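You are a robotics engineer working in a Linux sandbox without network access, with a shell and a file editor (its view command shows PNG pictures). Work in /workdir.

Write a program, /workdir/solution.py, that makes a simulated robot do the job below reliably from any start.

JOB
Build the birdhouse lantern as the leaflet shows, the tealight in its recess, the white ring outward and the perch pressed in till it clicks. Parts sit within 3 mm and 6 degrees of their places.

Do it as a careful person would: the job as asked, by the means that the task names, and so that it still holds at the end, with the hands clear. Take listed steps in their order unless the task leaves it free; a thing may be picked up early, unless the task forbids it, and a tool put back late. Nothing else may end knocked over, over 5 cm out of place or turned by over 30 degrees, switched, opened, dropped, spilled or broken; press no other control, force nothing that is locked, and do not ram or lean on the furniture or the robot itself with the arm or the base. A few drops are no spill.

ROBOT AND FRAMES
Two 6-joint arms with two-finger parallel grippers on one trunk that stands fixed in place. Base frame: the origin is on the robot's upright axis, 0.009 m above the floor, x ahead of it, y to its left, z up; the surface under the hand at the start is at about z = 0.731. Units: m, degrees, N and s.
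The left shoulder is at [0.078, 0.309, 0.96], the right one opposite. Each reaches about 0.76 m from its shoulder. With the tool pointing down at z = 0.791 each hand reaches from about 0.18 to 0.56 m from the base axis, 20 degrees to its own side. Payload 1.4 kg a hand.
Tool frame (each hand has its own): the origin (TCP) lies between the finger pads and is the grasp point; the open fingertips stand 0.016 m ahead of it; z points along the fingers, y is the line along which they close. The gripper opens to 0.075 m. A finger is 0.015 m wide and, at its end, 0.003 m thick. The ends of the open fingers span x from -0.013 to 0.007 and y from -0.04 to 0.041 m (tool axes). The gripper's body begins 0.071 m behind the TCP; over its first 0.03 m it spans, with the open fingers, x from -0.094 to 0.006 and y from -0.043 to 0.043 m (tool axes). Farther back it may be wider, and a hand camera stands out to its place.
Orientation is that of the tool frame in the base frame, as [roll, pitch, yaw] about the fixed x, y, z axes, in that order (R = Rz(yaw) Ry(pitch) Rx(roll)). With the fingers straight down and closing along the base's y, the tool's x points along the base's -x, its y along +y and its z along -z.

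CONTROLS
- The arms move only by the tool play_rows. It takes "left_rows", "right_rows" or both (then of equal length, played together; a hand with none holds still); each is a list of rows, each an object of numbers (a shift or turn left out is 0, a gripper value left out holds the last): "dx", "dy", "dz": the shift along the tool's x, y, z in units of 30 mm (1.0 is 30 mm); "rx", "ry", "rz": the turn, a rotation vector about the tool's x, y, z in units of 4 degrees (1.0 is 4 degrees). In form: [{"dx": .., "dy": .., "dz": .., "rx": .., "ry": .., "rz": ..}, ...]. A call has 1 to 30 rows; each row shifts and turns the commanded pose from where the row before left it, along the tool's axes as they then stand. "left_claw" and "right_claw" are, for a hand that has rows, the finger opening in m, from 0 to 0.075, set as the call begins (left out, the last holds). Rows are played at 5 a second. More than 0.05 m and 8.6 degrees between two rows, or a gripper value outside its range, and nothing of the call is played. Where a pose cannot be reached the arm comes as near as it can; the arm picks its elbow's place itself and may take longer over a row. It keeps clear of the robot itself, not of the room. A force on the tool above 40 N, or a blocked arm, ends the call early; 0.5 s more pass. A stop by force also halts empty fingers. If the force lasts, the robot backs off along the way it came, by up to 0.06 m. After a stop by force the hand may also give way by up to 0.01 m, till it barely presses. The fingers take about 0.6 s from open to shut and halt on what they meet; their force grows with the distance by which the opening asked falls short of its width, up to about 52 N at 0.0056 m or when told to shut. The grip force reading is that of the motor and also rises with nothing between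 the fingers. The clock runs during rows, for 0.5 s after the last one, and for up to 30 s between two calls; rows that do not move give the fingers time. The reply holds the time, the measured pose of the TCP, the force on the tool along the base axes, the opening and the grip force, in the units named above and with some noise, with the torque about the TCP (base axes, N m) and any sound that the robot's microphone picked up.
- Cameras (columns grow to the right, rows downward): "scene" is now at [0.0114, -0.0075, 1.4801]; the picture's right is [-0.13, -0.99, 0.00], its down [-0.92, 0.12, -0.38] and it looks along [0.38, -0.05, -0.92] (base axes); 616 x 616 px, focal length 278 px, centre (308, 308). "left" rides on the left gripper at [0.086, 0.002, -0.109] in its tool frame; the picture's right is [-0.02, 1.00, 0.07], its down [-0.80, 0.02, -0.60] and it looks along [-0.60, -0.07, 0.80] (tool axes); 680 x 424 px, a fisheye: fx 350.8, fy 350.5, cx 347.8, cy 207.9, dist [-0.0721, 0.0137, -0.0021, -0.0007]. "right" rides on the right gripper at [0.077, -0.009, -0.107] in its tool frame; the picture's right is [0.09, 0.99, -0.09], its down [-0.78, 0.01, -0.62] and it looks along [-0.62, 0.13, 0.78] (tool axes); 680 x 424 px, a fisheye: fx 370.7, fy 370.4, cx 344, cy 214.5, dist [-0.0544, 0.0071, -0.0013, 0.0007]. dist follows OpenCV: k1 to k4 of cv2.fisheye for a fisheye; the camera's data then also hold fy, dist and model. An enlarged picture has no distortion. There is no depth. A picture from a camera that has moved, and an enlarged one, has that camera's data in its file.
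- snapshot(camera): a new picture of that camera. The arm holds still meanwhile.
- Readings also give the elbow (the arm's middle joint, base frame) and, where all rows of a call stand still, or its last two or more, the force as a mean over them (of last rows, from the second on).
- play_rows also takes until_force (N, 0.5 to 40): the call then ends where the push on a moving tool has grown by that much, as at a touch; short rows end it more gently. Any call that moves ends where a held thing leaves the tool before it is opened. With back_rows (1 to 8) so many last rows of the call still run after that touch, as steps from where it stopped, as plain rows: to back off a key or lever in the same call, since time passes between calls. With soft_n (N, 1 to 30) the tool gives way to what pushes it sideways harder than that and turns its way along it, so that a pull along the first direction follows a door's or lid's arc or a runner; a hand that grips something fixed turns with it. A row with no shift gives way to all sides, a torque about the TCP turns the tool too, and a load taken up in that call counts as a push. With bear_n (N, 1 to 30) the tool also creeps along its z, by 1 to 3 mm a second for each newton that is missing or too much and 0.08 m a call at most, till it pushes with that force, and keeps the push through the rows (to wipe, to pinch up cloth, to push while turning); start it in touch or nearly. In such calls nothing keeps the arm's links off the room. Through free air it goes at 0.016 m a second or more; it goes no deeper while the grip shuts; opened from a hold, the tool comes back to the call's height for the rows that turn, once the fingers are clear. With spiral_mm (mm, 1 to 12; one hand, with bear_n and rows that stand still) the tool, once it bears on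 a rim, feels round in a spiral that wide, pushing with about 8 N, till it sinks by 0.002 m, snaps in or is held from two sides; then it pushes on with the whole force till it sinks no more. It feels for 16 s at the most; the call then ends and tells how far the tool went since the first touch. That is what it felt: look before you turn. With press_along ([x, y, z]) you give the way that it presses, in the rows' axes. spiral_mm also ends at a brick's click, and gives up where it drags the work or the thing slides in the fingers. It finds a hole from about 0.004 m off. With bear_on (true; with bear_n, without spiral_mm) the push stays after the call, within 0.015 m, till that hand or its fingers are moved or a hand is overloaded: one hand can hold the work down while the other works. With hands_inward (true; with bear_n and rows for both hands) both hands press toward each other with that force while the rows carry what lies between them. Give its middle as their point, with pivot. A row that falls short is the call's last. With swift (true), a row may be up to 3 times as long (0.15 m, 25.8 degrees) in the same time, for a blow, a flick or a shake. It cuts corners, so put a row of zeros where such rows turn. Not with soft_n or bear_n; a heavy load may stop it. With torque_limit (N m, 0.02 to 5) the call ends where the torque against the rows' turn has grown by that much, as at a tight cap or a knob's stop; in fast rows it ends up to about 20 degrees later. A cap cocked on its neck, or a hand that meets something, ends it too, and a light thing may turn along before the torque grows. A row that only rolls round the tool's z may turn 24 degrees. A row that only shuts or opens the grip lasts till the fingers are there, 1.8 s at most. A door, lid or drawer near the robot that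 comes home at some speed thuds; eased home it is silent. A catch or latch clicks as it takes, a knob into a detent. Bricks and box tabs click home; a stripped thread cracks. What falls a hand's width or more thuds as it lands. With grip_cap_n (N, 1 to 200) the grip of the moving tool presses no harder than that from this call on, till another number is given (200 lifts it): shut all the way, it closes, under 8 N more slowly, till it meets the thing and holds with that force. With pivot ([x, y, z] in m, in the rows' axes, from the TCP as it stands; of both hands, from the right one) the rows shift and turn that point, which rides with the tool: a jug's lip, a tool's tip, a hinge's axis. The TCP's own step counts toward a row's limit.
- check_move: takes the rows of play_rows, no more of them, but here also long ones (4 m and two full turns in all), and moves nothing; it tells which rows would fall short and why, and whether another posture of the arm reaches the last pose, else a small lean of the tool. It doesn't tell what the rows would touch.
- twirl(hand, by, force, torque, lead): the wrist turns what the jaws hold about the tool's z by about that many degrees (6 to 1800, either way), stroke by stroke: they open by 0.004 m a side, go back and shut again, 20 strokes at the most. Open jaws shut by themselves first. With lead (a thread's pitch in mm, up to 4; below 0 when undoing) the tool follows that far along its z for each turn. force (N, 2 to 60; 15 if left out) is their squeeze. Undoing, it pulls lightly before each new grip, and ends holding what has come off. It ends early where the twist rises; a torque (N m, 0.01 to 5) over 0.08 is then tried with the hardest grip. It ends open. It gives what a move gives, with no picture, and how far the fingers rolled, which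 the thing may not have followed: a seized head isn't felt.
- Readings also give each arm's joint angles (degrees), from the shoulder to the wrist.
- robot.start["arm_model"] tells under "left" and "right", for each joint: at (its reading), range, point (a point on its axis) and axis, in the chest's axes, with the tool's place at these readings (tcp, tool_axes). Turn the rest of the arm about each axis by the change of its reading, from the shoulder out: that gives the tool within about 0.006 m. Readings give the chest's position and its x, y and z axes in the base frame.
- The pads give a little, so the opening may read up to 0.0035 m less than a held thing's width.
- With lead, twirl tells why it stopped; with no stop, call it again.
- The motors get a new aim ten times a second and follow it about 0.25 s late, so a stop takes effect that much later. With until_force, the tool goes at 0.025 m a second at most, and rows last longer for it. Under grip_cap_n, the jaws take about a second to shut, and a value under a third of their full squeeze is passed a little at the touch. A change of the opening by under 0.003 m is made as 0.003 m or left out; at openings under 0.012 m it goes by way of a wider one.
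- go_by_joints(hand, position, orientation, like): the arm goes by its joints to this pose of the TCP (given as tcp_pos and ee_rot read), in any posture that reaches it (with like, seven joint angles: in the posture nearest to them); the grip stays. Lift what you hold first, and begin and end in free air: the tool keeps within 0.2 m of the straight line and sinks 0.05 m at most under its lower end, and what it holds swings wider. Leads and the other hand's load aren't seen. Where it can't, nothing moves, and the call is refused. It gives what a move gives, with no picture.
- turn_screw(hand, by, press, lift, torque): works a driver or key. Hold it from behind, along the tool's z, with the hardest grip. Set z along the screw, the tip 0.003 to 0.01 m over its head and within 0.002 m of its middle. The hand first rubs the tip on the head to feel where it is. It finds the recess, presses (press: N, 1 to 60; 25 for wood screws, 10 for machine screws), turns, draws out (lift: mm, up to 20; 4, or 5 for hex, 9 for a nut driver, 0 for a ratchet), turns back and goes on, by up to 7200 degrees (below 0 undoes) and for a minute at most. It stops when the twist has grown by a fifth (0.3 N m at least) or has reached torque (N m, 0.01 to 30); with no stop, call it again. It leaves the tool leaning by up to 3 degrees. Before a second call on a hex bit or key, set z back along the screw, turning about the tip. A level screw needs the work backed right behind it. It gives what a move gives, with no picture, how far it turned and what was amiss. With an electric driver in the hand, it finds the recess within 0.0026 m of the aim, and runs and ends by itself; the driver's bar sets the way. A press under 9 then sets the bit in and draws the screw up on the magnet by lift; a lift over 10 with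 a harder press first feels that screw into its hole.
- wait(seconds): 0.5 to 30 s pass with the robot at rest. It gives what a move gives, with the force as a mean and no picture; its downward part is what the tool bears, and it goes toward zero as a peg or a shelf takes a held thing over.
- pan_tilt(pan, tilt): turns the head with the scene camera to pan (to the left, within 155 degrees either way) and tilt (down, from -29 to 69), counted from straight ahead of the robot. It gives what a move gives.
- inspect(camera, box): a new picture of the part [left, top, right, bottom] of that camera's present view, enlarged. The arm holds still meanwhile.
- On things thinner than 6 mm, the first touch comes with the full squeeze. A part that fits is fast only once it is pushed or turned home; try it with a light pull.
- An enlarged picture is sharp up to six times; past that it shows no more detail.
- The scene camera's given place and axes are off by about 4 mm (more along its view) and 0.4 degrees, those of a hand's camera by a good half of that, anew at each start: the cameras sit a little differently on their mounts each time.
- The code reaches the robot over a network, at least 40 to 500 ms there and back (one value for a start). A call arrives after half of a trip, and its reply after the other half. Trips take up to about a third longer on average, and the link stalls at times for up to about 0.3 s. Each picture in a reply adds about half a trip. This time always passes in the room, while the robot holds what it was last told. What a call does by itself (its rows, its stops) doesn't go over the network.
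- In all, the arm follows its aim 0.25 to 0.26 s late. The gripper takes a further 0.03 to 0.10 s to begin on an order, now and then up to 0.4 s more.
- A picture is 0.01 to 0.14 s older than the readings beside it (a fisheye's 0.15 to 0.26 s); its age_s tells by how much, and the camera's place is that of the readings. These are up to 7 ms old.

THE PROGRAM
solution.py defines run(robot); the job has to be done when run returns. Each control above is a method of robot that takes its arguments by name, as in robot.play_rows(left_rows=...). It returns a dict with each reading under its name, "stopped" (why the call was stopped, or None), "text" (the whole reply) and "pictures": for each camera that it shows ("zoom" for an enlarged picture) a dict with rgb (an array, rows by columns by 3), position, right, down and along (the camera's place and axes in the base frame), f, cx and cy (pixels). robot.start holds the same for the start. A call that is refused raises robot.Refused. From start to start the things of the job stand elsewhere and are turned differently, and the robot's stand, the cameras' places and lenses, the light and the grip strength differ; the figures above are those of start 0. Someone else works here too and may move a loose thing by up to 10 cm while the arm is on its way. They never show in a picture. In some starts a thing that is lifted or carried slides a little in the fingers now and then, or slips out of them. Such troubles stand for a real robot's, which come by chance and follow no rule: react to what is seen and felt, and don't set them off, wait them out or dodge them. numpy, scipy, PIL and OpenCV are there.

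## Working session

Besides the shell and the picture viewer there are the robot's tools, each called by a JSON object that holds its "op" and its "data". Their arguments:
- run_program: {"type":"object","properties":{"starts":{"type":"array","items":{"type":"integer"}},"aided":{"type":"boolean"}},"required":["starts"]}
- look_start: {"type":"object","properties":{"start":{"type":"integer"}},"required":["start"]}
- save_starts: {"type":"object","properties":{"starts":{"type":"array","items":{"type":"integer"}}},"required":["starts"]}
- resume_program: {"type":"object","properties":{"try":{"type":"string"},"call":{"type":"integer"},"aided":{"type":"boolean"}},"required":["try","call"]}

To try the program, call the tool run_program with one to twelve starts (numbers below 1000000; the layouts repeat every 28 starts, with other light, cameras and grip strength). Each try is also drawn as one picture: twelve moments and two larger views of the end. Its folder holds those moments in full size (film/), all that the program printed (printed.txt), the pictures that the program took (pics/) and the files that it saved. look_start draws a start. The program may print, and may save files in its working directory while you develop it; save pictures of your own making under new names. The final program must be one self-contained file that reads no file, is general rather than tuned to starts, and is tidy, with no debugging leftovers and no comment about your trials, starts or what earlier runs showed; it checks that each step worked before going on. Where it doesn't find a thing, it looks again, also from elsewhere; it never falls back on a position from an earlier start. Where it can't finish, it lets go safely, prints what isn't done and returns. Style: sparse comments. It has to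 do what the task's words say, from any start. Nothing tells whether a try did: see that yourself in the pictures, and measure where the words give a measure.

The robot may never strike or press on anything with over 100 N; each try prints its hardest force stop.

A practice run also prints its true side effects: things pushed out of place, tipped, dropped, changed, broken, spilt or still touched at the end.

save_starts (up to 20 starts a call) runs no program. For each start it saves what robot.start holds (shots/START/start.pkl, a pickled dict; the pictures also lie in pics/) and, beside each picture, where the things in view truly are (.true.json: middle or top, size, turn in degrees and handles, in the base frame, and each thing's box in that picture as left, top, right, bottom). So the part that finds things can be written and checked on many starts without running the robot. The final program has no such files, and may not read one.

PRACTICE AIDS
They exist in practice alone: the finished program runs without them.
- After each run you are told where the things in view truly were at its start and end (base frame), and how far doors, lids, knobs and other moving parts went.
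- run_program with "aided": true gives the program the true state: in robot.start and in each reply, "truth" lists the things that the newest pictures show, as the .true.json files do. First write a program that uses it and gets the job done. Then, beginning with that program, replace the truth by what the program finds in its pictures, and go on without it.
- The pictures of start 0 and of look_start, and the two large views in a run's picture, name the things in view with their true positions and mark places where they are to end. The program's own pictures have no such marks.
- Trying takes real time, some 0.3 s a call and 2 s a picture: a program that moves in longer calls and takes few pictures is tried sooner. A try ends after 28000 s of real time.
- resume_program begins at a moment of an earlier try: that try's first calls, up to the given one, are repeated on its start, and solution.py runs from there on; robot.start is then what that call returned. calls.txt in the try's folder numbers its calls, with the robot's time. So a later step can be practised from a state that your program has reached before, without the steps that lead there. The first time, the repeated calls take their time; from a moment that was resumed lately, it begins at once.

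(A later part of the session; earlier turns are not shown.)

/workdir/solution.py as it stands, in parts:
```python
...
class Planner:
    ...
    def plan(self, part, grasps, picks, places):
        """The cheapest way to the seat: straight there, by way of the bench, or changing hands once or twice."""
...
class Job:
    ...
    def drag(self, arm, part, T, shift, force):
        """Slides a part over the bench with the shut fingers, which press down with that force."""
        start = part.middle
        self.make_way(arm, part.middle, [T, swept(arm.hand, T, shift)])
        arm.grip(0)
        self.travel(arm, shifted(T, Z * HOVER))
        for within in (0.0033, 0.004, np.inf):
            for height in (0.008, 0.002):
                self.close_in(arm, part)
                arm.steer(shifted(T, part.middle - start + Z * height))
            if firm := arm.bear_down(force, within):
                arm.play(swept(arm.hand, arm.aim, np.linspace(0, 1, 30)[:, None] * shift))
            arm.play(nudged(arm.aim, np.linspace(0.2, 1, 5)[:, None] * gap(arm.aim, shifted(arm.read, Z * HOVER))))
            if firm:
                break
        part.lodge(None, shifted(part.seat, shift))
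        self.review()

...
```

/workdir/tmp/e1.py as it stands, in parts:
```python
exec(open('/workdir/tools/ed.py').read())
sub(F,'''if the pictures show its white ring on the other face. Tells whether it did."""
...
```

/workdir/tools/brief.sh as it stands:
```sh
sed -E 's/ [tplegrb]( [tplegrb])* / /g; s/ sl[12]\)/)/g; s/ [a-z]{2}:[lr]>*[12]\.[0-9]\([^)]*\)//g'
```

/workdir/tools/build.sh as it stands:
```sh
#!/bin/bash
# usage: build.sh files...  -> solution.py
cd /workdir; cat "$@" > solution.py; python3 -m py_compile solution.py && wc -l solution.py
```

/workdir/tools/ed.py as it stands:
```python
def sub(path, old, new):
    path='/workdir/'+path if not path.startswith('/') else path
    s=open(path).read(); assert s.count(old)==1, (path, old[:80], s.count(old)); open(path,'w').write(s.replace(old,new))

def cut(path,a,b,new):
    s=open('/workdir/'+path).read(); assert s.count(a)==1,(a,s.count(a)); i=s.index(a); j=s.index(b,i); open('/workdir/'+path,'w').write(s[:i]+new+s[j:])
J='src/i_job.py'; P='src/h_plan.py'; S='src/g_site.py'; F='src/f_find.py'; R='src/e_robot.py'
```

```bash
cd /workdir && ls && diff -r src old/src_v15 | head -150; ls runs | tail -8; ls runs/072_start459 | head -5; ls shots | wc -l; cat tmp/o1 tmp/o2 | cut -c1-200; nproc; free -m
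```

```text
__pycache__
exp
old
pics
runs
shots
solution.py
src
start0
tmp
tools
diff -r src/e_robot.py old/src_v15/e_robot.py
40c40
<     return np.stack(middles, -2), np.array([0.048] * 9 + [0.04] * 4 + [0.045, 0.04, 0.034])
---
>     return np.stack(middles, -2), np.array([0.048] * 9 + [0.04] * 5 + [0.04, 0.034])
211,219d210
< 
<     def bear_down(self, force, within):
<         """Presses down harder and harder, as long as the fingertips keep their place. Tells whether they did."""
<         lead, tip = lead_for(self.hand, self.read, -force * Z) - np.r_[Z, 0 * Z] * 0.003, apply(self.read, Z * FINGERTIP)
<         for _ in range(5):
<             self.play([nudged(self.aim, lead / 5)])
<             if norm((apply(self.read, Z * FINGERTIP) - tip)[:2]) > within:
<                 return False
<         return True
diff -r src/h_plan.py old/src_v15/h_plan.py
332c332
<                 cost + self.cost(arm, self.approach(above @ grasps.T[k]), grasps.openings[k], things)
---
>                 cost + self.cost(arm, self.approach(above @ grasps.T[k])[::2], grasps.openings[k], things)
338d337
<         total += 3 * sum(norm(spots[:, :3, 3] - old[:3, 3]) < 0.01 for old in self.goals)
403c402
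<             return part.place(Z * 0.0186) + 0.012 * out, 2 * shortfall(-out @ way, 0.2, 1)
---
>             return part.place(Z * 0.0186) + 0.0125 * out, 2 * shortfall(-out @ way, 0.2, 1)
409c408,409
<         options, others, turns = [], [thing for thing in self.site.things if thing is not part], drag_attitudes()
---
>         R = attitudes(*grid(range(-90, 91, 8), range(20, 81, 4), range(0, 360, 15)).T)
>         options, others = [], [thing for thing in self.site.things if thing is not part]
411,413d410
<             points, _ = self.purchase(part, unit(shift), turns, on_top)
<             R = turns[joint_room(arm.hand, pose(points - turns[:, :, 2] * FINGERTIP, turns)) > 0]
<             R = R[::len(R) // 1500 + 1]
421,424c418,420
<                 for share in (0, 0.3, 0.6, 1):
<                     free, pressed = (shifted(swept(arm.hand, T, share * shift, sag), Z * 0.004) for sag in (0, 4 * DEG * on_top))
<                     gaps, radii = self.gaps(arm, pressed, 0, others)
<                     costs += self.cost(arm, [free], 0, others) / 10 + np.maximum(2 - 200 * gaps[:, radii > 0.005].min(1), 0)
---
>                 for share, sag in itertools.product((0, 0.3, 0.6, 1), (0, 4 * DEG * on_top)):
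>                     cost = self.cost(arm, [shifted(swept(arm.hand, T, share * shift, sag), Z * 0.004)], 0, others)
>                     costs += np.minimum(cost, 20 if sag else np.inf) / 10
495c491
<             if handles and effort < best and self.stands_firm(root, goal) and (blockers := self.in_way(root, way)) <= movable:
---
>             if effort < best and self.stands_firm(root, goal) and (blockers := self.in_way(root, way)) <= movable:
587,591d582
< 
< 
< @functools.cache
< def drag_attitudes():
<     return attitudes(*np.random.default_rng(0).uniform((-90, 20, 0), (90, 80, 360), (100000, 3)).T)
diff -r src/i_job.py old/src_v15/i_job.py
9c9
< MOST_STEPS, MOST_REPEATS, MOST_DRAGS, MOST_PUSH = 90, 6, 10, 31
---
> MOST_SETBACKS, MOST_REPEATS, MOST_DRAGS, MOST_PUSH = 30, 6, 10, 31
80c80
<                 total += min(plan.cost, STUCK_COST, plan.placing + (8 if draggable(plan.part) and kind != "perch" else np.inf))
---
>                 total += min(plan.cost, STUCK_COST, plan.placing + (8 if draggable(plan.part) else np.inf))
246d245
<         self.planner.goals.append(place.T)
277,285c276,282
<         for within in (0.0033, 0.004, np.inf):
<             for height in (0.008, 0.002):
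<                 self.close_in(arm, part)
<                 arm.steer(shifted(T, part.middle - start + Z * height))
<             if firm := arm.bear_down(force, within):
<                 arm.play(swept(arm.hand, arm.aim, np.linspace(0, 1, 30)[:, None] * shift))
<             arm.play(nudged(arm.aim, np.linspace(0.2, 1, 5)[:, None] * gap(arm.aim, shifted(arm.read, Z * HOVER))))
<             if firm:
<                 break
---
>         for height in (0.008, 0.002):
>             self.close_in(arm, part)
>             arm.steer(shifted(T, part.middle - start + Z * height))
>         lead = lead_for(arm.hand, arm.read, -force * Z) - np.r_[Z, 0 * Z] * 0.003
>         arm.play(nudged(arm.aim, np.linspace(0.2, 1, 5)[:, None] * lead))
>         arm.play(swept(arm.hand, arm.aim, np.linspace(0, 1, 30)[:, None] * shift))
>         arm.play(nudged(arm.aim, np.linspace(0.2, 1, 5)[:, None] * gap(arm.aim, shifted(arm.read, Z * HOVER))))
570,571d566
<         if plan.cost > 24 and self.rearrange(self.floor, lambda _: min(self.next_plan(kind).cost, STUCK_COST), 24):
<             return
607,609c602
<         for _ in range(MOST_STEPS):
<             if sure and not self.undone():
<                 return
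---
>         while self.undone() or not sure:
620c613
<                 if setbacks[str(mishap)] > MOST_REPEATS:
---
>                 if setbacks[str(mishap)] > MOST_REPEATS or setbacks.total() > MOST_SETBACKS:
623d615
<         raise Trouble("the work does not come to an end")
071_start446
072_start446
072_start454
072_start459
072_start463
072_start466
072_start470
072_start474
calls.txt
end.pkl
film.png
job017.pkl
job036.pkl
114
0 t p p p po:l>>7.6(40,40) l l en:r3.1(0,0 sk5/0) g DRAG(per 7 -28 dip65 tilt25 head70 at [ 2. 19. -6.]) pe:r_5.8(0,0) pe:r2.9(40,40) seen0.97 r bi:r>6.3(40,60 sl1) 103s
1 t p p p p l l en:l2.5(-40,-40 sk0/6) g pe:l_6.1(0,0) pe:r3.1(40,40) seen0.97 r b 61s
2 t p p p po:l2.1(40,40) SHOVE(wall by low r1.7: -40 0 -21) l l e g pe:r_9.2(10,10) pe:l4.4(40,40) seen0.97 r b 138s
3 t p p p p l l SHOVE(floo by low l0.0: 0 40 -22) en:l5.1(40,40 sk10/6) g pe:r_8.1(-10,-10) pe:l4.3(40,40) seen0.97 r b 219s
4 t p p p p l l en:r1.5(10,10 sk0/6) g pe:r2.7(40,40) seen0.97 r bi:r>6.3(30,-50 sl1) 50s
5 t p p p p l l en:l>>8.6(60,30 sk0/6) ga:r4.1(60,60 sk-10/6) pe:r_11.2(20,20) pe:l7.6(0,0) BLIND-0.39 r b 289s
6 t SHOVE(post by pos l2.4: -17 10 9) p po:l3.8(50,50) po:l5.0(50,50 sk5/0) po:r7.2(70,70 sk5/0) l lo:r>5.3(-40,40 sl10) e g pe:r_6.1(0,0) pe:l2.9(40,40) seen0.97 r bi:l>6.4(30,80 sl1) 60s
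7 t p p p p l l SHOVE(floo by low l0.0: 0 0 -22) e g pe:l3.6(40,40) seen0.97 r bi:l>>13.9(30,40 sl1) 146s
8 t p p p po:l6.4(50,50 sk-5/0) l lo:r2.8(30,30 sl20) en:r2.0(30,30) g pe:l3.9(40,40) seen0.97 r bi:l2.5(30,30 sl1) 45s
9 t p p p p lo:l1.9(30,30 sk0/6) lo:l3.6(-30,-30 sl10) e g pe:r3.4(40,40) seen0.97 r bi:l5.1(10,10 sl1) 35s
14 t p p p p lo:l2.6(30,30 sk0/-6) l en:r>4.7(50,60) g pe:r5.4(40,40 sk-5/0) seen0.98 r b 58s
15 t p p p p ro:l2.8(60,60 sl2) SHOVE(wall by ent r5.4: -78 45 -10) lo:l1.7(50,50 sl10) l ga:l>10.8(50,40 sk-10/6) SHOVE(wall by ent r4.1: 0 -20 -10) en:r3.4(60,60) pe:l4.1(40,40) seen0.97 r bi:r1.8(3
16 t p p p p l lo:r2.1(-20,-20 sl10) en:r4.7(50,50 sk-5/6) g pe:r_7.7(0,0) pe:l4.4(40,40) seen0.97 r b 48s
17 DRAG(tea -7 28 dip42 tilt39 head-60 at [ -4. -17.   7.]) te:l4.2(40,40 sl3) p p p p l l e g pe:r_5.7(0,0) pe:r2.6(40,40) seen0.97 r bi:r2.5(0,0 sl1) 95s
18 t p p p p r SHOVE(wall by gab r8.9: -78 45 -45) lo:r2.1(50,50 sl10) lo:l>7.4(50,40 sl20) en:l2.8(40,40) SHOVE(wall by gab r3.2: 0 0 -21) ga:r3.5(60,60 sk5/0) pe:r4.4(40,40) seen0.97 tightl-3 r bi:r
19 t p p p p l l en:r4.3(0,0 sk5/6) g pe:r3.0(40,40) seen0.97 r b 53s
20 t p p po:r7.9(50,50 sk-15/0) po:l>>9.1(50,60) l lo:r5.2(40,40 sl30) en:r4.9(20,20 sk5/6) ga:r3.1(50,50 sk5/6) pe:r6.0(40,40 sk10/0) seen0.97 r bi:l3.3(50,50 sl1) 61s
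21 t SHOVE(post by pos l5.9: -35 20 0) p p po:l4.5(60,60) po:l>>10.3(60,50) l lo:r>5.4(-40,40 sl10) e g pe:r_6.6(-10,-10) pe:l3.0(40,40) seen0.97 r bi:l>5.7(-20,80 sl1) 61s
2
               total        used        free      shared  buff/cache   available
Mem:            3983         418         798          13        3047        3565
Swap:              0           0           0
```

```bash
cd /workdir && cat tmp/o1 tmp/o2 > tmp/fake_v16.txt; cp -r src old/src_v16; (timeout 570 python3 tmp/fake.py 10 11 12 13 27 > tmp/o1 2>&1 & timeout 570 python3 tmp/fake.py 22 23 24 25 26 > tmp/o2 2>&1; wait); cat tmp/o1 tmp/o2 | tee -a tmp/fake_v16.txt | bash tools/brief.sh; grep -E "^(0|15|18) " tmp/fake_v16.txt tmp/fake_all.txt | cut -c1-420
```

```text
10 SHOVE(wall by low r4.2: -20 0 -10) SHOVE(floo by low l0.0: -28 28 -22) ga:r3.0(70,70 sk0/6 sl10) pe:r_7.3(20,20) pe:l3.8(40,40) seen0.97 bi:r>>9.1(20,40) 276s
11 DRAG(tea -90 -155 dip37 tilt-36 head6 at [11. 12.  8.]) po:l>>9.6(40,50) SHOVE(floo by low r0.0: -80 0 -22) pe:l_8.8(-20,-20) pe:l3.4(40,40) seen0.97 249s
22 DRAG(tea -120 0 dip38 tilt-52 head3 at [10. 15.  5.]) SHOVE(wall by low r1.2: -40 0 -21) SHOVE(floo by low l0.0: -28 28 -22) pe:r_6.1(20,20) seen0.97 345s
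23 pe:l3.6(40,40) seen0.97 bi:r>>9.1(-10,40) 50s
24 SHOVE(post by pos l2.1: -20 35 -9) po:l>>7.7(50,40) po:l>>8.8(40,40) ga:r3.9(60,60) pe:r_6.6(20,20) pe:r3.1(40,40) seen0.97 ro:l_3.1(10,10) bi:r>7.6(20,90) 79s
25 po:l>>7.8(40,50) lo:r>5.3(-40,40 sl10) pe:r_6.0(0,0) pe:l3.1(40,40) seen0.97 bi:l>>14.2(-20,70) 59s
tmp/fake_v16.txt:0 t p p p po:l>>7.6(40,40) l l en:r3.1(0,0 sk5/0) g DRAG(per 7 -28 dip65 tilt25 head70 at [ 2. 19. -6.]) pe:r_5.8(0,0) pe:r2.9(40,40) seen0.97 r bi:r>6.3(40,60 sl1) 103s
tmp/fake_v16.txt:15 t p p p p ro:l2.8(60,60 sl2) SHOVE(wall by ent r5.4: -78 45 -10) lo:l1.7(50,50 sl10) l ga:l>10.8(50,40 sk-10/6) SHOVE(wall by ent r4.1: 0 -20 -10) en:r3.4(60,60) pe:l4.1(40,40) seen0.97 r bi:r1.8(30,30 sl1) 273s
tmp/fake_v16.txt:18 t p p p p r SHOVE(wall by gab r8.9: -78 45 -45) lo:r2.1(50,50 sl10) lo:l>7.4(50,40 sl20) en:l2.8(40,40) SHOVE(wall by gab r3.2: 0 0 -21) ga:r3.5(60,60 sk5/0) pe:r4.4(40,40) seen0.97 tightl-3 r bi:r1.9(40,40 sl1) 271s
tmp/fake_all.txt:0 t p p p po:l>>7.6(40,40) l l en:r3.1(0,0 sk5/0) g DRAG(per 0 -30 dip64 tilt25 head70 at [ 6. 16. -6.]) pe:r_4.3(0,0) pe:r2.9(40,40) r bi:r>6.3(40,60 sl1) 114s
tmp/fake_all.txt:15 t p p p p ro:l2.8(60,60 sl2) SHOVE(wall by ent r5.4: -78 45 -10) lo:l1.7(50,50 sl10) l ga:l>10.8(50,40 sk-10/6) SHOVE(wall by ent r4.1: 0 -20 -10) en:r3.4(60,60) pe:l4.1(40,40) r bi:r1.8(30,30 sl1) 255s
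tmp/fake_all.txt:18 t p p p p r SHOVE(wall by gab r8.9: -78 45 -45) lo:r2.1(50,50 sl10) lo:l>7.4(50,40 sl20) en:l2.8(40,40) SHOVE(wall by gab r3.2: 0 0 -21) ga:r3.5(60,60 sk5/0) pe:r4.4(40,40) tightl-3 r bi:r1.9(40,40 sl1) 232s
```

```bash
cd /workdir && python3 - <<'E'
exec(open('tools/ed.py').read())
sub(J,'''"""Slides a part over the bench with the shut fingers, which press down with that force."""''','''"""Slides a part over the bench with the shut fingers. They press down with that force, and anew if they skid."""''')
E
tools/build.sh src/*.py && python3 -c "import ast;ast.parse(open('solution.py').read())" && awk 'length>130' solution.py; head -60 solution.py; grep -n "open(\|pickle\|import " solution.py; python3 -m pyflakes solution.py 2>&1 | head
```

```text
2827 solution.py
"""Builds the birdhouse lantern: tealight, posts, walls, perch, roof and bird."""
import collections
import contextlib
import copy
import dataclasses
import functools
import itertools

import cv2
import numpy as np
from numpy.lib.stride_tricks import sliding_window_view
from scipy.linalg import block_diag
from scipy.spatial import Delaunay, KDTree
from scipy.spatial.transform import Rotation

HANDS = ("left", "right")
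SIDE = {"left": 1.0, "right": -1.0}
X, Y, Z = np.eye(3)
DEG = np.pi / 180


class Trouble(Exception):
    """A step did not work."""


class Surprise(Trouble):
    """Things are not as planned, but it is known how they are."""


# ---------------------------------------------------------------- poses

def unit(v):
    v = np.asarray(v, float)
    return v / np.maximum(norm(v), 1e-12)[..., None]


def turn(vector):
    return Rotation.from_rotvec(np.array(vector, float)).as_matrix()


def turn_vector(R):
    return Rotation.from_matrix(np.array(R)).as_rotvec()


def pose(p=(0, 0, 0), R=np.eye(3)):
    p, R = np.asarray(p, float), np.asarray(R, float)
    T = np.zeros(np.broadcast_shapes(p.shape[:-1], R.shape[:-2]) + (4, 4))
    T[..., :3, :3], T[..., :3, 3], T[..., 3, 3] = R, p, 1
    return T


def upright(p, yaw):
    return pose(p, turn(Z * yaw))


def inverse(T):
    R = np.swapaxes(T[..., :3, :3], -1, -2)
    return pose(-(R @ T[..., :3, 3:])[..., 0], R)


2:import collections
3:import contextlib
4:import copy
5:import dataclasses
6:import functools
7:import itertools
9:import cv2
10:import numpy as np
11:from numpy.lib.stride_tricks import sliding_window_view
12:from scipy.linalg import block_diag
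13:from scipy.spatial import Delaunay, KDTree
14:from scipy.spatial.transform import Rotation
python3.13: No module named pyflakes
```

{"op": "run_program", "data": {"starts": [516,517,531,532,533,534,536]}}

```text
start 516: the simulator could not run this start; take another

start 517: the program ran to its end; ended at 827 s after 598 calls; force stops 0; side effects: none; picture: runs/073_start517/film.png
truly, at the start (base frame, m): birdhouse floor middle [0.39, 0.05, 0.742], turned 165.0 degrees; corner post middle [0.47, 0.344, 0.785], turned 6.0 degrees; corner post middle [0.537, 0.36, 0.785], turned 105.0 degrees; corner post middle [0.485, 0.283, 0.785], turned 5.0 degrees; corner post middle [0.551, 0.3, 0.785], turned -166.0 degrees; entrance wall middle [0.644, -0.154, 0.803], turned -83.0 degrees; low wall middle [0.565, -0.047, 0.78], turned 97.0 degrees; low wall middle [0.58, -0.162, 0.78], turned 97.0 degrees; gable wall middle [0.63, -0.039, 0.803], turned -83.0 degrees; roof middle [0.359, 0.338, 0.772], turned -89.0 degrees; wooden bird middle [0.628, 0.199, 0.758], turned 143.0 degrees; battery tealight middle [0.449, -0.187, 0.753], turned -21.0 degrees; perch middle [0.526, 0.059, 0.741], turned -91.0 degrees; napkin holder middle [0.509, -0.403, 0.746], turned -110.0 degrees; post rack middle [0.523, 0.271, 0.742], turned -76.0 degrees; bead handle middle [0.664, -0.483, 0.75], turned -36.0 degrees
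truly, at the end (base frame, m): birdhouse floor middle [0.39, 0.048, 0.742], turned 164.0 degrees; corner post middle [0.428, -0.008, 0.785], turned -109.0 degrees; corner post middle [0.451, 0.076, 0.785], turned -13.0 degrees; corner post middle [0.352, 0.104, 0.785], turned 72.0 degrees; corner post middle [0.328, 0.02, 0.785], turned 167.0 degrees; entrance wall middle [0.402, 0.09, 0.814], turned 164.0 degrees; low wall middle [0.44, 0.034, 0.791], turned 74.0 degrees; low wall middle [0.34, 0.062, 0.791], turned 74.0 degrees; roof middle [0.39, 0.048, 0.862], turned 164.0 degrees; wooden bird middle [0.394, 0.047, 0.914], turned 164.0 degrees; battery tealight middle [0.389, 0.048, 0.764], turned -168.0 degrees; perch middle [0.407, 0.108, 0.791], turned 164.0 degrees; warp roller middle [0.316, 0.523, 0.749], turned 8.0 degrees; bead cup middle [0.332, 0.644, 0.744], turned -110.0 degrees; warp roller middle [0.409, 0.534, 0.749], turned -12.0 degrees
Setback: the gable wall has shifted
The lantern is built.

start 531: the program ran to its end; ended at 709 s after 586 calls; force stops 0; side effects: none; picture: runs/073_start531/film.png
truly, at the start (base frame, m): birdhouse floor middle [0.336, -0.038, 0.758], turned 163.0 degrees; corner post middle [0.493, 0.292, 0.801], turned 81.0 degrees; corner post middle [0.56, 0.281, 0.801], turned 171.0 degrees; corner post middle [0.483, 0.23, 0.801], turned 81.0 degrees; corner post middle [0.55, 0.22, 0.801], turned 171.0 degrees; entrance wall middle [0.548, -0.081, 0.819], turned -98.0 degrees; low wall middle [0.483, -0.072, 0.796], turned 82.0 degrees; low wall middle [0.467, -0.187, 0.796], turned 82.0 degrees; gable wall middle [0.533, -0.196, 0.819], turned -98.0 degrees; roof middle [0.355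, 0.176, 0.788], turned -87.0 degrees; wooden bird middle [0.571, 0.376, 0.774], turned -81.0 degrees; battery tealight middle [0.261, -0.244, 0.769], turned 73.0 degrees; perch middle [0.326, -0.176, 0.757], turned -101.0 degrees; warp roller middle [0.279, 0.371, 0.766], turned 22.0 degrees; wall rack middle [0.51, -0.134, 0.759], turned -98.0 degrees; warp roller middle [0.382, 0.382, 0.766], turned -7.0 degrees
truly, at the end (base frame, m): birdhouse floor middle [0.34, -0.032, 0.758], turned 165.0 degrees; corner post middle [0.401, -0.003, 0.801], turned -13.0 degrees; entrance wall middle [0.328, -0.074, 0.83], turned -15.0 degrees; low wall middle [0.29, -0.018, 0.807], turned 75.0 degrees; low wall middle [0.39, -0.045, 0.807], turned 75.0 degrees; gable wall middle [0.351, 0.01, 0.83], turned 165.0 degrees; roof middle [0.339, -0.032, 0.878], turned 165.0 degrees; wooden bird middle [0.335, -0.031, 0.93], turned -15.0 degrees; perch middle [0.323, -0.092, 0.807], turned -15.0 degrees; bead cup middle [0.273, 0.618, 0.76], turned -53.0 degrees; warp roller middle [0.279, 0.371, 0.766], turned 22.0 degrees; napkin holder middle [0.36, -0.489, 0.763], turned -89.0 degrees; thumb nut middle [0.317, 0.719, 0.757], turned -53.0 degrees; warp roller middle [0.382, 0.382, 0.766], turned -7.0 degrees; thumb nut middle [0.311, 0.77, 0.757], turned -90.0 degrees
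Setback: the tealight is not where it was
Setback: the gable wall has shifted
The lantern is built.

start 532: the program ran to its end; ended at 1043 s after 748 calls; force stops 0; side effects: none; picture: runs/073_start532/film.png
truly, at the start (base frame, m): birdhouse floor middle [0.311, -0.108, 0.74], turned 170.0 degrees; corner post middle [0.56, 0.193, 0.785], turned 153.0 degrees; corner post middle [0.625, 0.167, 0.785], turned 159.0 degrees; corner post middle [0.537, 0.134, 0.785], turned 69.0 degrees; corner post middle [0.602, 0.108, 0.785], turned 162.0 degrees; entrance wall middle [0.544, -0.217, 0.802], turned -112.0 degrees; low wall middle [0.481, -0.191, 0.779], turned 68.0 degrees; low wall middle [0.436, -0.302, 0.779], turned 68.0 degrees; gable wall middle [0.499, -0.327, 0.802], turned -112.0 degrees; roof middle [0.367, 0.125, 0.771], turned -35.0 degrees; wooden bird middle [0.588, -0.051, 0.757], turned -135.0 degrees; battery tealight middle [0.311, -0.298, 0.751], turned 70.0 degrees; perch middle [0.327, -0.216, 0.738], turned -100.0 degrees; warp roller middle [0.344, 0.355, 0.747], turned 22.0 degrees; bead cup middle [0.382, 0.517, 0.742], turned -46.0 degrees; warp roller middle [0.426, 0.345, 0.747], turned 19.0 degrees
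truly, at the end (base frame, m): birdhouse floor middle [0.312, -0.106, 0.74], turned 170.0 degrees; entrance wall middle [0.304, -0.15, 0.814], turned -10.0 degrees; low wall middle [0.259, -0.096, 0.791], turned 80.0 degrees; low wall middle [0.365, -0.115, 0.791], turned 80.0 degrees; gable wall middle [0.32, -0.063, 0.814], turned 170.0 degrees; roof middle [0.312, -0.106, 0.863], turned 170.0 degrees; wooden bird middle [0.307, -0.105, 0.917], turned -9.0 degrees; battery tealight middle [0.312, -0.106, 0.762], turned 147.0 degrees; perch middle [0.301, -0.169, 0.79], turned -10.0 degrees; napkin holder middle [0.315, -0.53, 0.745], turned -96.0 degrees; warp roller middle [0.344, 0.355, 0.747], turned 22.0 degrees; bead cup middle [0.382, 0.517, 0.742], turned -46.0 degrees
Setback: the tealight is not where it was
The lantern is built.

start 533: the program ran to its end; ended at 982 s after 599 calls; force stops 0; side effects: none; picture: runs/073_start533/film.png
truly, at the start (base frame, m): birdhouse floor middle [0.312, 0.074, 0.741], turned -172.0 degrees; corner post middle [0.413, 0.413, 0.786], turned -91.0 degrees; corner post middle [0.484, 0.412, 0.786], turned 179.0 degrees; corner post middle [0.413, 0.349, 0.786], turned 89.0 degrees; corner post middle [0.483, 0.348, 0.786], turned 179.0 degrees; entrance wall middle [0.566, 0.025, 0.804], turned -96.0 degrees; low wall middle [0.499, 0.032, 0.781], turned -97.0 degrees; low wall middle [0.484, -0.087, 0.781], turned 84.0 degrees; gable wall middle [0.552, -0.094, 0.804], turned -96.0 degrees; roof middle [0.258, 0.255, 0.773], turned 101.0 degrees; wooden bird middle [0.357, 0.3, 0.759], turned -86.0 degrees; battery tealight middle [0.503, 0.152, 0.752], turned -139.0 degrees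; perch middle [0.33, -0.057, 0.74], turned -73.0 degrees; post rack middle [0.448, 0.327, 0.741], turned -91.0 degrees; napkin holder middle [0.412, -0.383, 0.747], turned -79.0 degrees; warp roller middle [0.273, 0.441, 0.748], turned -18.0 degrees
truly, at the end (base frame, m): birdhouse floor middle [0.312, 0.081, 0.741], turned -172.0 degrees; corner post middle [0.253, 0.118, 0.786], turned 98.0 degrees; corner post middle [0.359, 0.133, 0.786], turned 8.0 degrees; corner post middle [0.266, 0.029, 0.786], turned -172.0 degrees; corner post middle [0.371, 0.044, 0.786], turned -82.0 degrees; entrance wall middle [0.319, 0.036, 0.816], turned 8.0 degrees; low wall middle [0.365, 0.089, 0.793], turned -82.0 degrees; low wall middle [0.258, 0.074, 0.793], turned 98.0 degrees; gable wall middle [0.306, 0.125, 0.816], turned -172.0 degrees; roof middle [0.312, 0.082, 0.866], turned 8.0 degrees; wooden bird middle [0.307, 0.081, 0.919], turned 8.0 degrees; battery tealight middle [0.312, 0.081, 0.764], turned -3.0 degrees; perch middle [0.321, 0.017, 0.792], turned 8.0 degrees; warp roller middle [0.183, 0.434, 0.748], turned -6.0 degrees; warp roller middle [0.273, 0.441, 0.748], turned -18.0 degrees; spring comb middle [0.332, 0.538, 0.75], turned 51.0 degrees
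The lantern is built.

start 534: the program ran to its end; ended at 829 s after 711 calls; force stops 0; side effects: none; picture: runs/073_start534/film.png
truly, at the start (base frame, m): birdhouse floor middle [0.429, -0.042, 0.753], turned -112.0 degrees; corner post middle [0.565, 0.214, 0.794], turned 94.0 degrees; corner post middle [0.628, 0.218, 0.794], turned 102.0 degrees; corner post middle [0.569, 0.157, 0.794], turned -168.0 degrees; corner post middle [0.632, 0.161, 0.794], turned -176.0 degrees; entrance wall middle [0.642, -0.292, 0.81], turned -82.0 degrees; low wall middle [0.567, -0.194, 0.789], turned 99.0 degrees; low wall middle [0.582, -0.301, 0.789], turned 98.0 degrees; gable wall middle [0.626, -0.186, 0.81], turned -82.0 degrees; roof middle [0.394, 0.18, 0.782], turned 152.0 degrees; wooden bird middle [0.37, -0.216, 0.769], turned -129.0 degrees; battery tealight middle [0.488, 0.254, 0.764], turned -120.0 degrees; perch middle [0.474, -0.198, 0.752], turned -102.0 degrees; warp roller middle [0.315, 0.341, 0.762], turned -1.0 degrees; warp roller middle [0.415, 0.346, 0.762], turned 4.0 degrees; post rack middle [0.602, 0.14, 0.753], turned -86.0 degrees
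truly, at the end (base frame, m): birdhouse floor middle [0.433, -0.043, 0.753], turned -111.0 degrees; corner post middle [0.412, 0.017, 0.794], turned 71.0 degrees; corner post middle [0.488, -0.012, 0.794], turned -22.0 degrees; corner post middle [0.454, -0.102, 0.794], turned -109.0 degrees; corner post middle [0.378, -0.073, 0.794], turned 158.0 degrees; entrance wall middle [0.395, -0.028, 0.821], turned -111.0 degrees; low wall middle [0.451, 0.002, 0.8], turned -21.0 degrees; low wall middle [0.416, -0.088, 0.8], turned -20.0 degrees; roof middle [0.434, -0.043, 0.865], turned 70.0 degrees; wooden bird middle [0.436, -0.038, 0.913], turned -111.0 degrees; battery tealight middle [0.434, -0.042, 0.774], turned -46.0 degrees; perch middle [0.379, -0.022, 0.799], turned -112.0 degrees; bead cup middle [0.3, 0.562, 0.758], turned -39.0 degrees; thumb nut middle [0.355, 0.614, 0.753], turned -98.0 degrees; warp roller middle [0.315, 0.341, 0.762], turned -1.0 degrees; thumb nut middle [0.332, 0.768, 0.753], turned -142.0 degrees
The lantern is built.

start 536: the simulator could not run this start; take another
```

```bash
cd /workdir; ls -d runs/073*; ls runs/073_start516 runs/073_start536 2>&1 | head; ls runs/073_start533 runs/073_start533/film; free -m; dmesg 2>/dev/null | tail -3
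```

```text
runs/073_start516
runs/073_start517
runs/073_start531
runs/073_start532
runs/073_start533
runs/073_start534
runs/073_start536
runs/073_start516:
pics
printed.txt
solution.py

runs/073_start536:
pics
printed.txt
solution.py
runs/073_start533:
calls.txt
film
film.png
pics
printed.txt
solution.py

runs/073_start533/film:
00_0s.png
01_54s.png
02_83s.png
03_124s.png
04_189s.png
05_239s.png
06_345s.png
07_426s.png
08_602s.png
09_832s.png
10_924s.png
11_982s.png
               total        used        free      shared  buff/cache   available
Mem:            3983         334        3656          13         234        3649
Swap:              0           0           0
```

View /workdir/runs/073_start534/film.png

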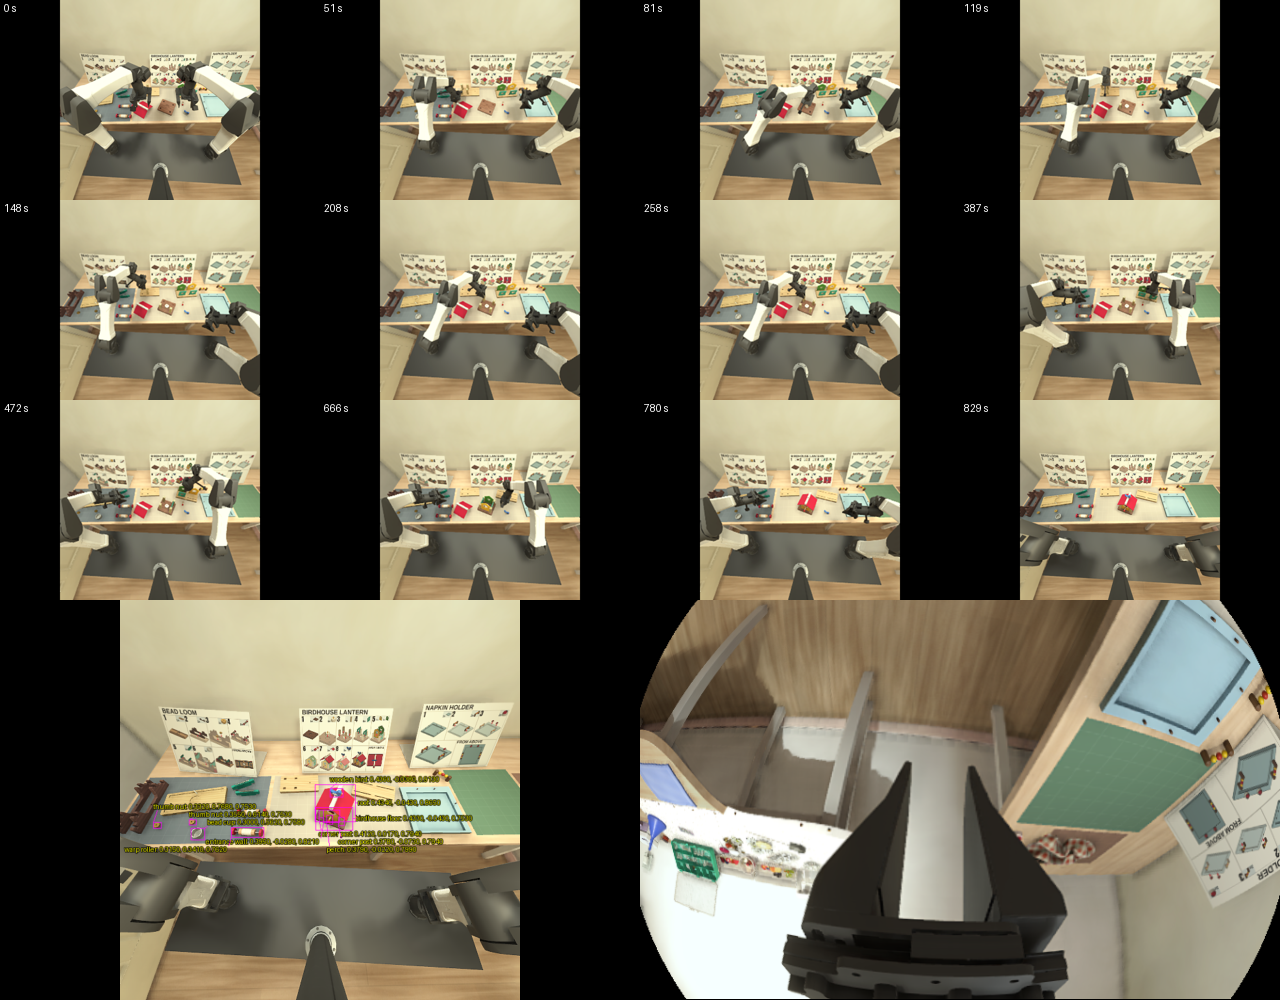

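```bash
cd /workdir && for s in 516 536; do echo == $s; cat runs/073_start$s/printed.txt; ls runs/073_start$s/pics | wc -l; ls -l --time-style=full-iso runs/073_start$s/pics | tail -3; done; for s in 517 531 532 533 534; do ls -l --time-style=full-iso runs/073_start$s/film.png;  ls runs/073_start$s/pics | wc -l; done; ls -l --time-style=full-iso runs/073_start516/
```

```text
== 516
Setback: the low wall sticks
Setback: the low wall is not to be seen in the hand
Setback: the low wall is not to be seen in the hand
Setback: the low wall is not to be seen in the hand
Setback: there is no way to take the low wall to its place
Setback: the gable wall has shifted
632
-rw-r--r-- 1 agent agent 641007 1970-01-01 00:00:00.000000000 +0000 831_zoom.png
-rw-r--r-- 1 agent agent    199 1970-01-01 00:00:00.000000000 +0000 832_zoom.json
-rw-r--r-- 1 agent agent 604997 1970-01-01 00:00:00.000000000 +0000 832_zoom.png
== 536
Setback: the tealight has shifted
Setback: the tealight is not to be seen in the hand
Setback: the tealight is not to be seen in the hand
Setback: the tealight does not sit in the hand as planned
Setback: there is no way to take the tealight to its place
Setback: there is no way to take the tealight to its place
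Setback: the fingers missed the tealight
Setback: there is no way to take the tealight to its place
Setback: there is no way to take the tealight to its place
Setback: there is no way to take the tealight to its place
Setback: the fingers missed the tealight
Setback: there is no way to take the tealight to its place
388
-rw-r--r-- 1 agent agent 619230 1970-01-01 00:00:00.000000000 +0000 369_zoom.png
-rw-r--r-- 1 agent agent    197 1970-01-01 00:00:00.000000000 +0000 370_zoom.json
-rw-r--r-- 1 agent agent 622540 1970-01-01 00:00:00.000000000 +0000 370_zoom.png
-rw-r--r-- 1 agent agent 1204766 1970-01-01 00:00:00.000000000 +0000 runs/073_start517/film.png
496
-rw-r--r-- 1 agent agent 1213351 1970-01-01 00:00:00.000000000 +0000 runs/073_start531/film.png
494
-rw-r--r-- 1 agent agent 1178436 1970-01-01 00:00:00.000000000 +0000 runs/073_start532/film.png
594
-rw-r--r-- 1 agent agent 1213552 1970-01-01 00:00:00.000000000 +0000 runs/073_start533/film.png
492
-rw-r--r-- 1 agent agent 1102939 1970-01-01 00:00:00.000000000 +0000 runs/073_start534/film.png
558
total 168
drwxr-xr-x 2 agent agent  20480 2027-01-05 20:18:09.638091204 +0000 pics
-rw-r--r-- 1 agent agent    280 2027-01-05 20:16:47.673230544 +0000 printed.txt
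-rw-r--r-- 1 agent agent 147077 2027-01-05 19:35:10.171271614 +0000 solution.py
```

```bash
cd /workdir && ls runs/073_start536/pics/*.png | xargs -n1 basename | sed 's/.png//' | tr '\n' ' '; cat tools/mont.py | head -20
```

```text
000_left 000_right 000_scene 004_scene 005_zoom 006_zoom 007_zoom 008_zoom 009_zoom 010_zoom 013_zoom 015_zoom 017_zoom 020_zoom 027_zoom 031_zoom 032_zoom 034_zoom 040_zoom 043_zoom 044_zoom 045_zoom 049_scene 050_zoom 051_zoom 052_zoom 053_zoom 054_zoom 055_zoom 059_zoom 060_zoom 061_zoom 065_scene 066_zoom 067_zoom 068_zoom 069_zoom 070_zoom 071_zoom 075_zoom 076_zoom 077_zoom 089_scene 090_zoom 091_zoom 092_zoom 093_zoom 094_zoom 095_zoom 098_zoom 099_zoom 102_zoom 103_zoom 105_zoom 106_zoom 111_zoom 112_zoom 115_zoom 116_zoom 119_zoom 120_zoom 126_scene 127_zoom 128_zoom 129_zoom 130_zoom 131_zoom 132_zoom 135_zoom 136_zoom 138_zoom 139_zoom 142_zoom 143_zoom 148_zoom 149_zoom 152_zoom 153_zoom 156_zoom 157_zoom 164_zoom 165_zoom 167_zoom 174_scene 175_zoom 176_zoom 177_zoom 178_zoom 179_zoom 180_zoom 182_zoom 183_zoom 186_zoom 187_zoom 189_zoom 190_zoom 195_zoom 196_zoom 199_zoom 200_zoom 202_zoom 203_zoom 210_scene 211_zoom 212_zoom 213_zoom 214_zoom 215_zoom 216_zoom 218_zoom 219_zoom 222_zoom 223_zoom 225_zoom 226_zoom 231_zoom 232_zoom 234_zoom 235_zoom 238_zoom 239_zoom 245_scene 246_zoom 247_zoom 248_zoom 249_zoom 250_zoom 251_zoom 253_zoom 254_zoom 256_zoom 257_zoom 260_zoom 261_zoom 264_zoom 265_zoom 268_zoom 269_zoom 271_zoom 272_zoom 278_scene 279_zoom 280_zoom 281_zoom 282_zoom 283_zoom 284_zoom 286_zoom 287_zoom 289_zoom 290_zoom 292_zoom 293_zoom 298_zoom 299_zoom 301_zoom 302_zoom 305_zoom 306_zoom 312_zoom 313_zoom 315_zoom 322_scene 323_zoom 324_zoom 325_zoom 326_zoom 327_zoom 328_zoom 330_zoom 331_zoom 333_zoom 334_zoom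 336_zoom 337_zoom 342_zoom 343_zoom 345_zoom 346_zoom 348_zoom 349_zoom 355_scene 356_zoom 357_zoom 358_zoom 359_zoom 360_zoom 361_zoom 363_zoom 364_zoom 366_zoom 367_zoom 369_zoom 370_zoom import sys, cv2, numpy as np
def mont(files, out, cols=2, scale=1.0):
    ims=[cv2.imread(f) if isinstance(f,str) else f for f in files]
    ims=[cv2.resize(i,None,fx=scale,fy=scale,interpolation=cv2.INTER_AREA if scale<1 else cv2.INTER_CUBIC) for i in ims]
    h=max(i.shape[0] for i in ims); w=max(i.shape[1] for i in ims)
    rows=(len(ims)+cols-1)//cols
    M=np.zeros((rows*h,cols*w,3),np.uint8)
    for k,i in enumerate(ims):
        M[(k//cols)*h:(k//cols)*h+i.shape[0],(k%cols)*w:(k%cols)*w+i.shape[1]]=i
    cv2.imwrite(out,M)
if __name__=="__main__":
    mont(sys.argv[4:],sys.argv[1],int(sys.argv[2]),float(sys.argv[3]))
```

```bash
cd /workdir/runs/073_start536/pics && python3 /workdir/tools/mont.py /workdir/tmp/a.png 4 0.55 020_zoom.png 027_zoom.png 031_zoom.png 032_zoom.png 034_zoom.png 040_zoom.png 043_zoom.png 044_zoom.png 045_zoom.png 049_scene.png 060_zoom.png 061_zoom.png
```

```text
(no output)
```

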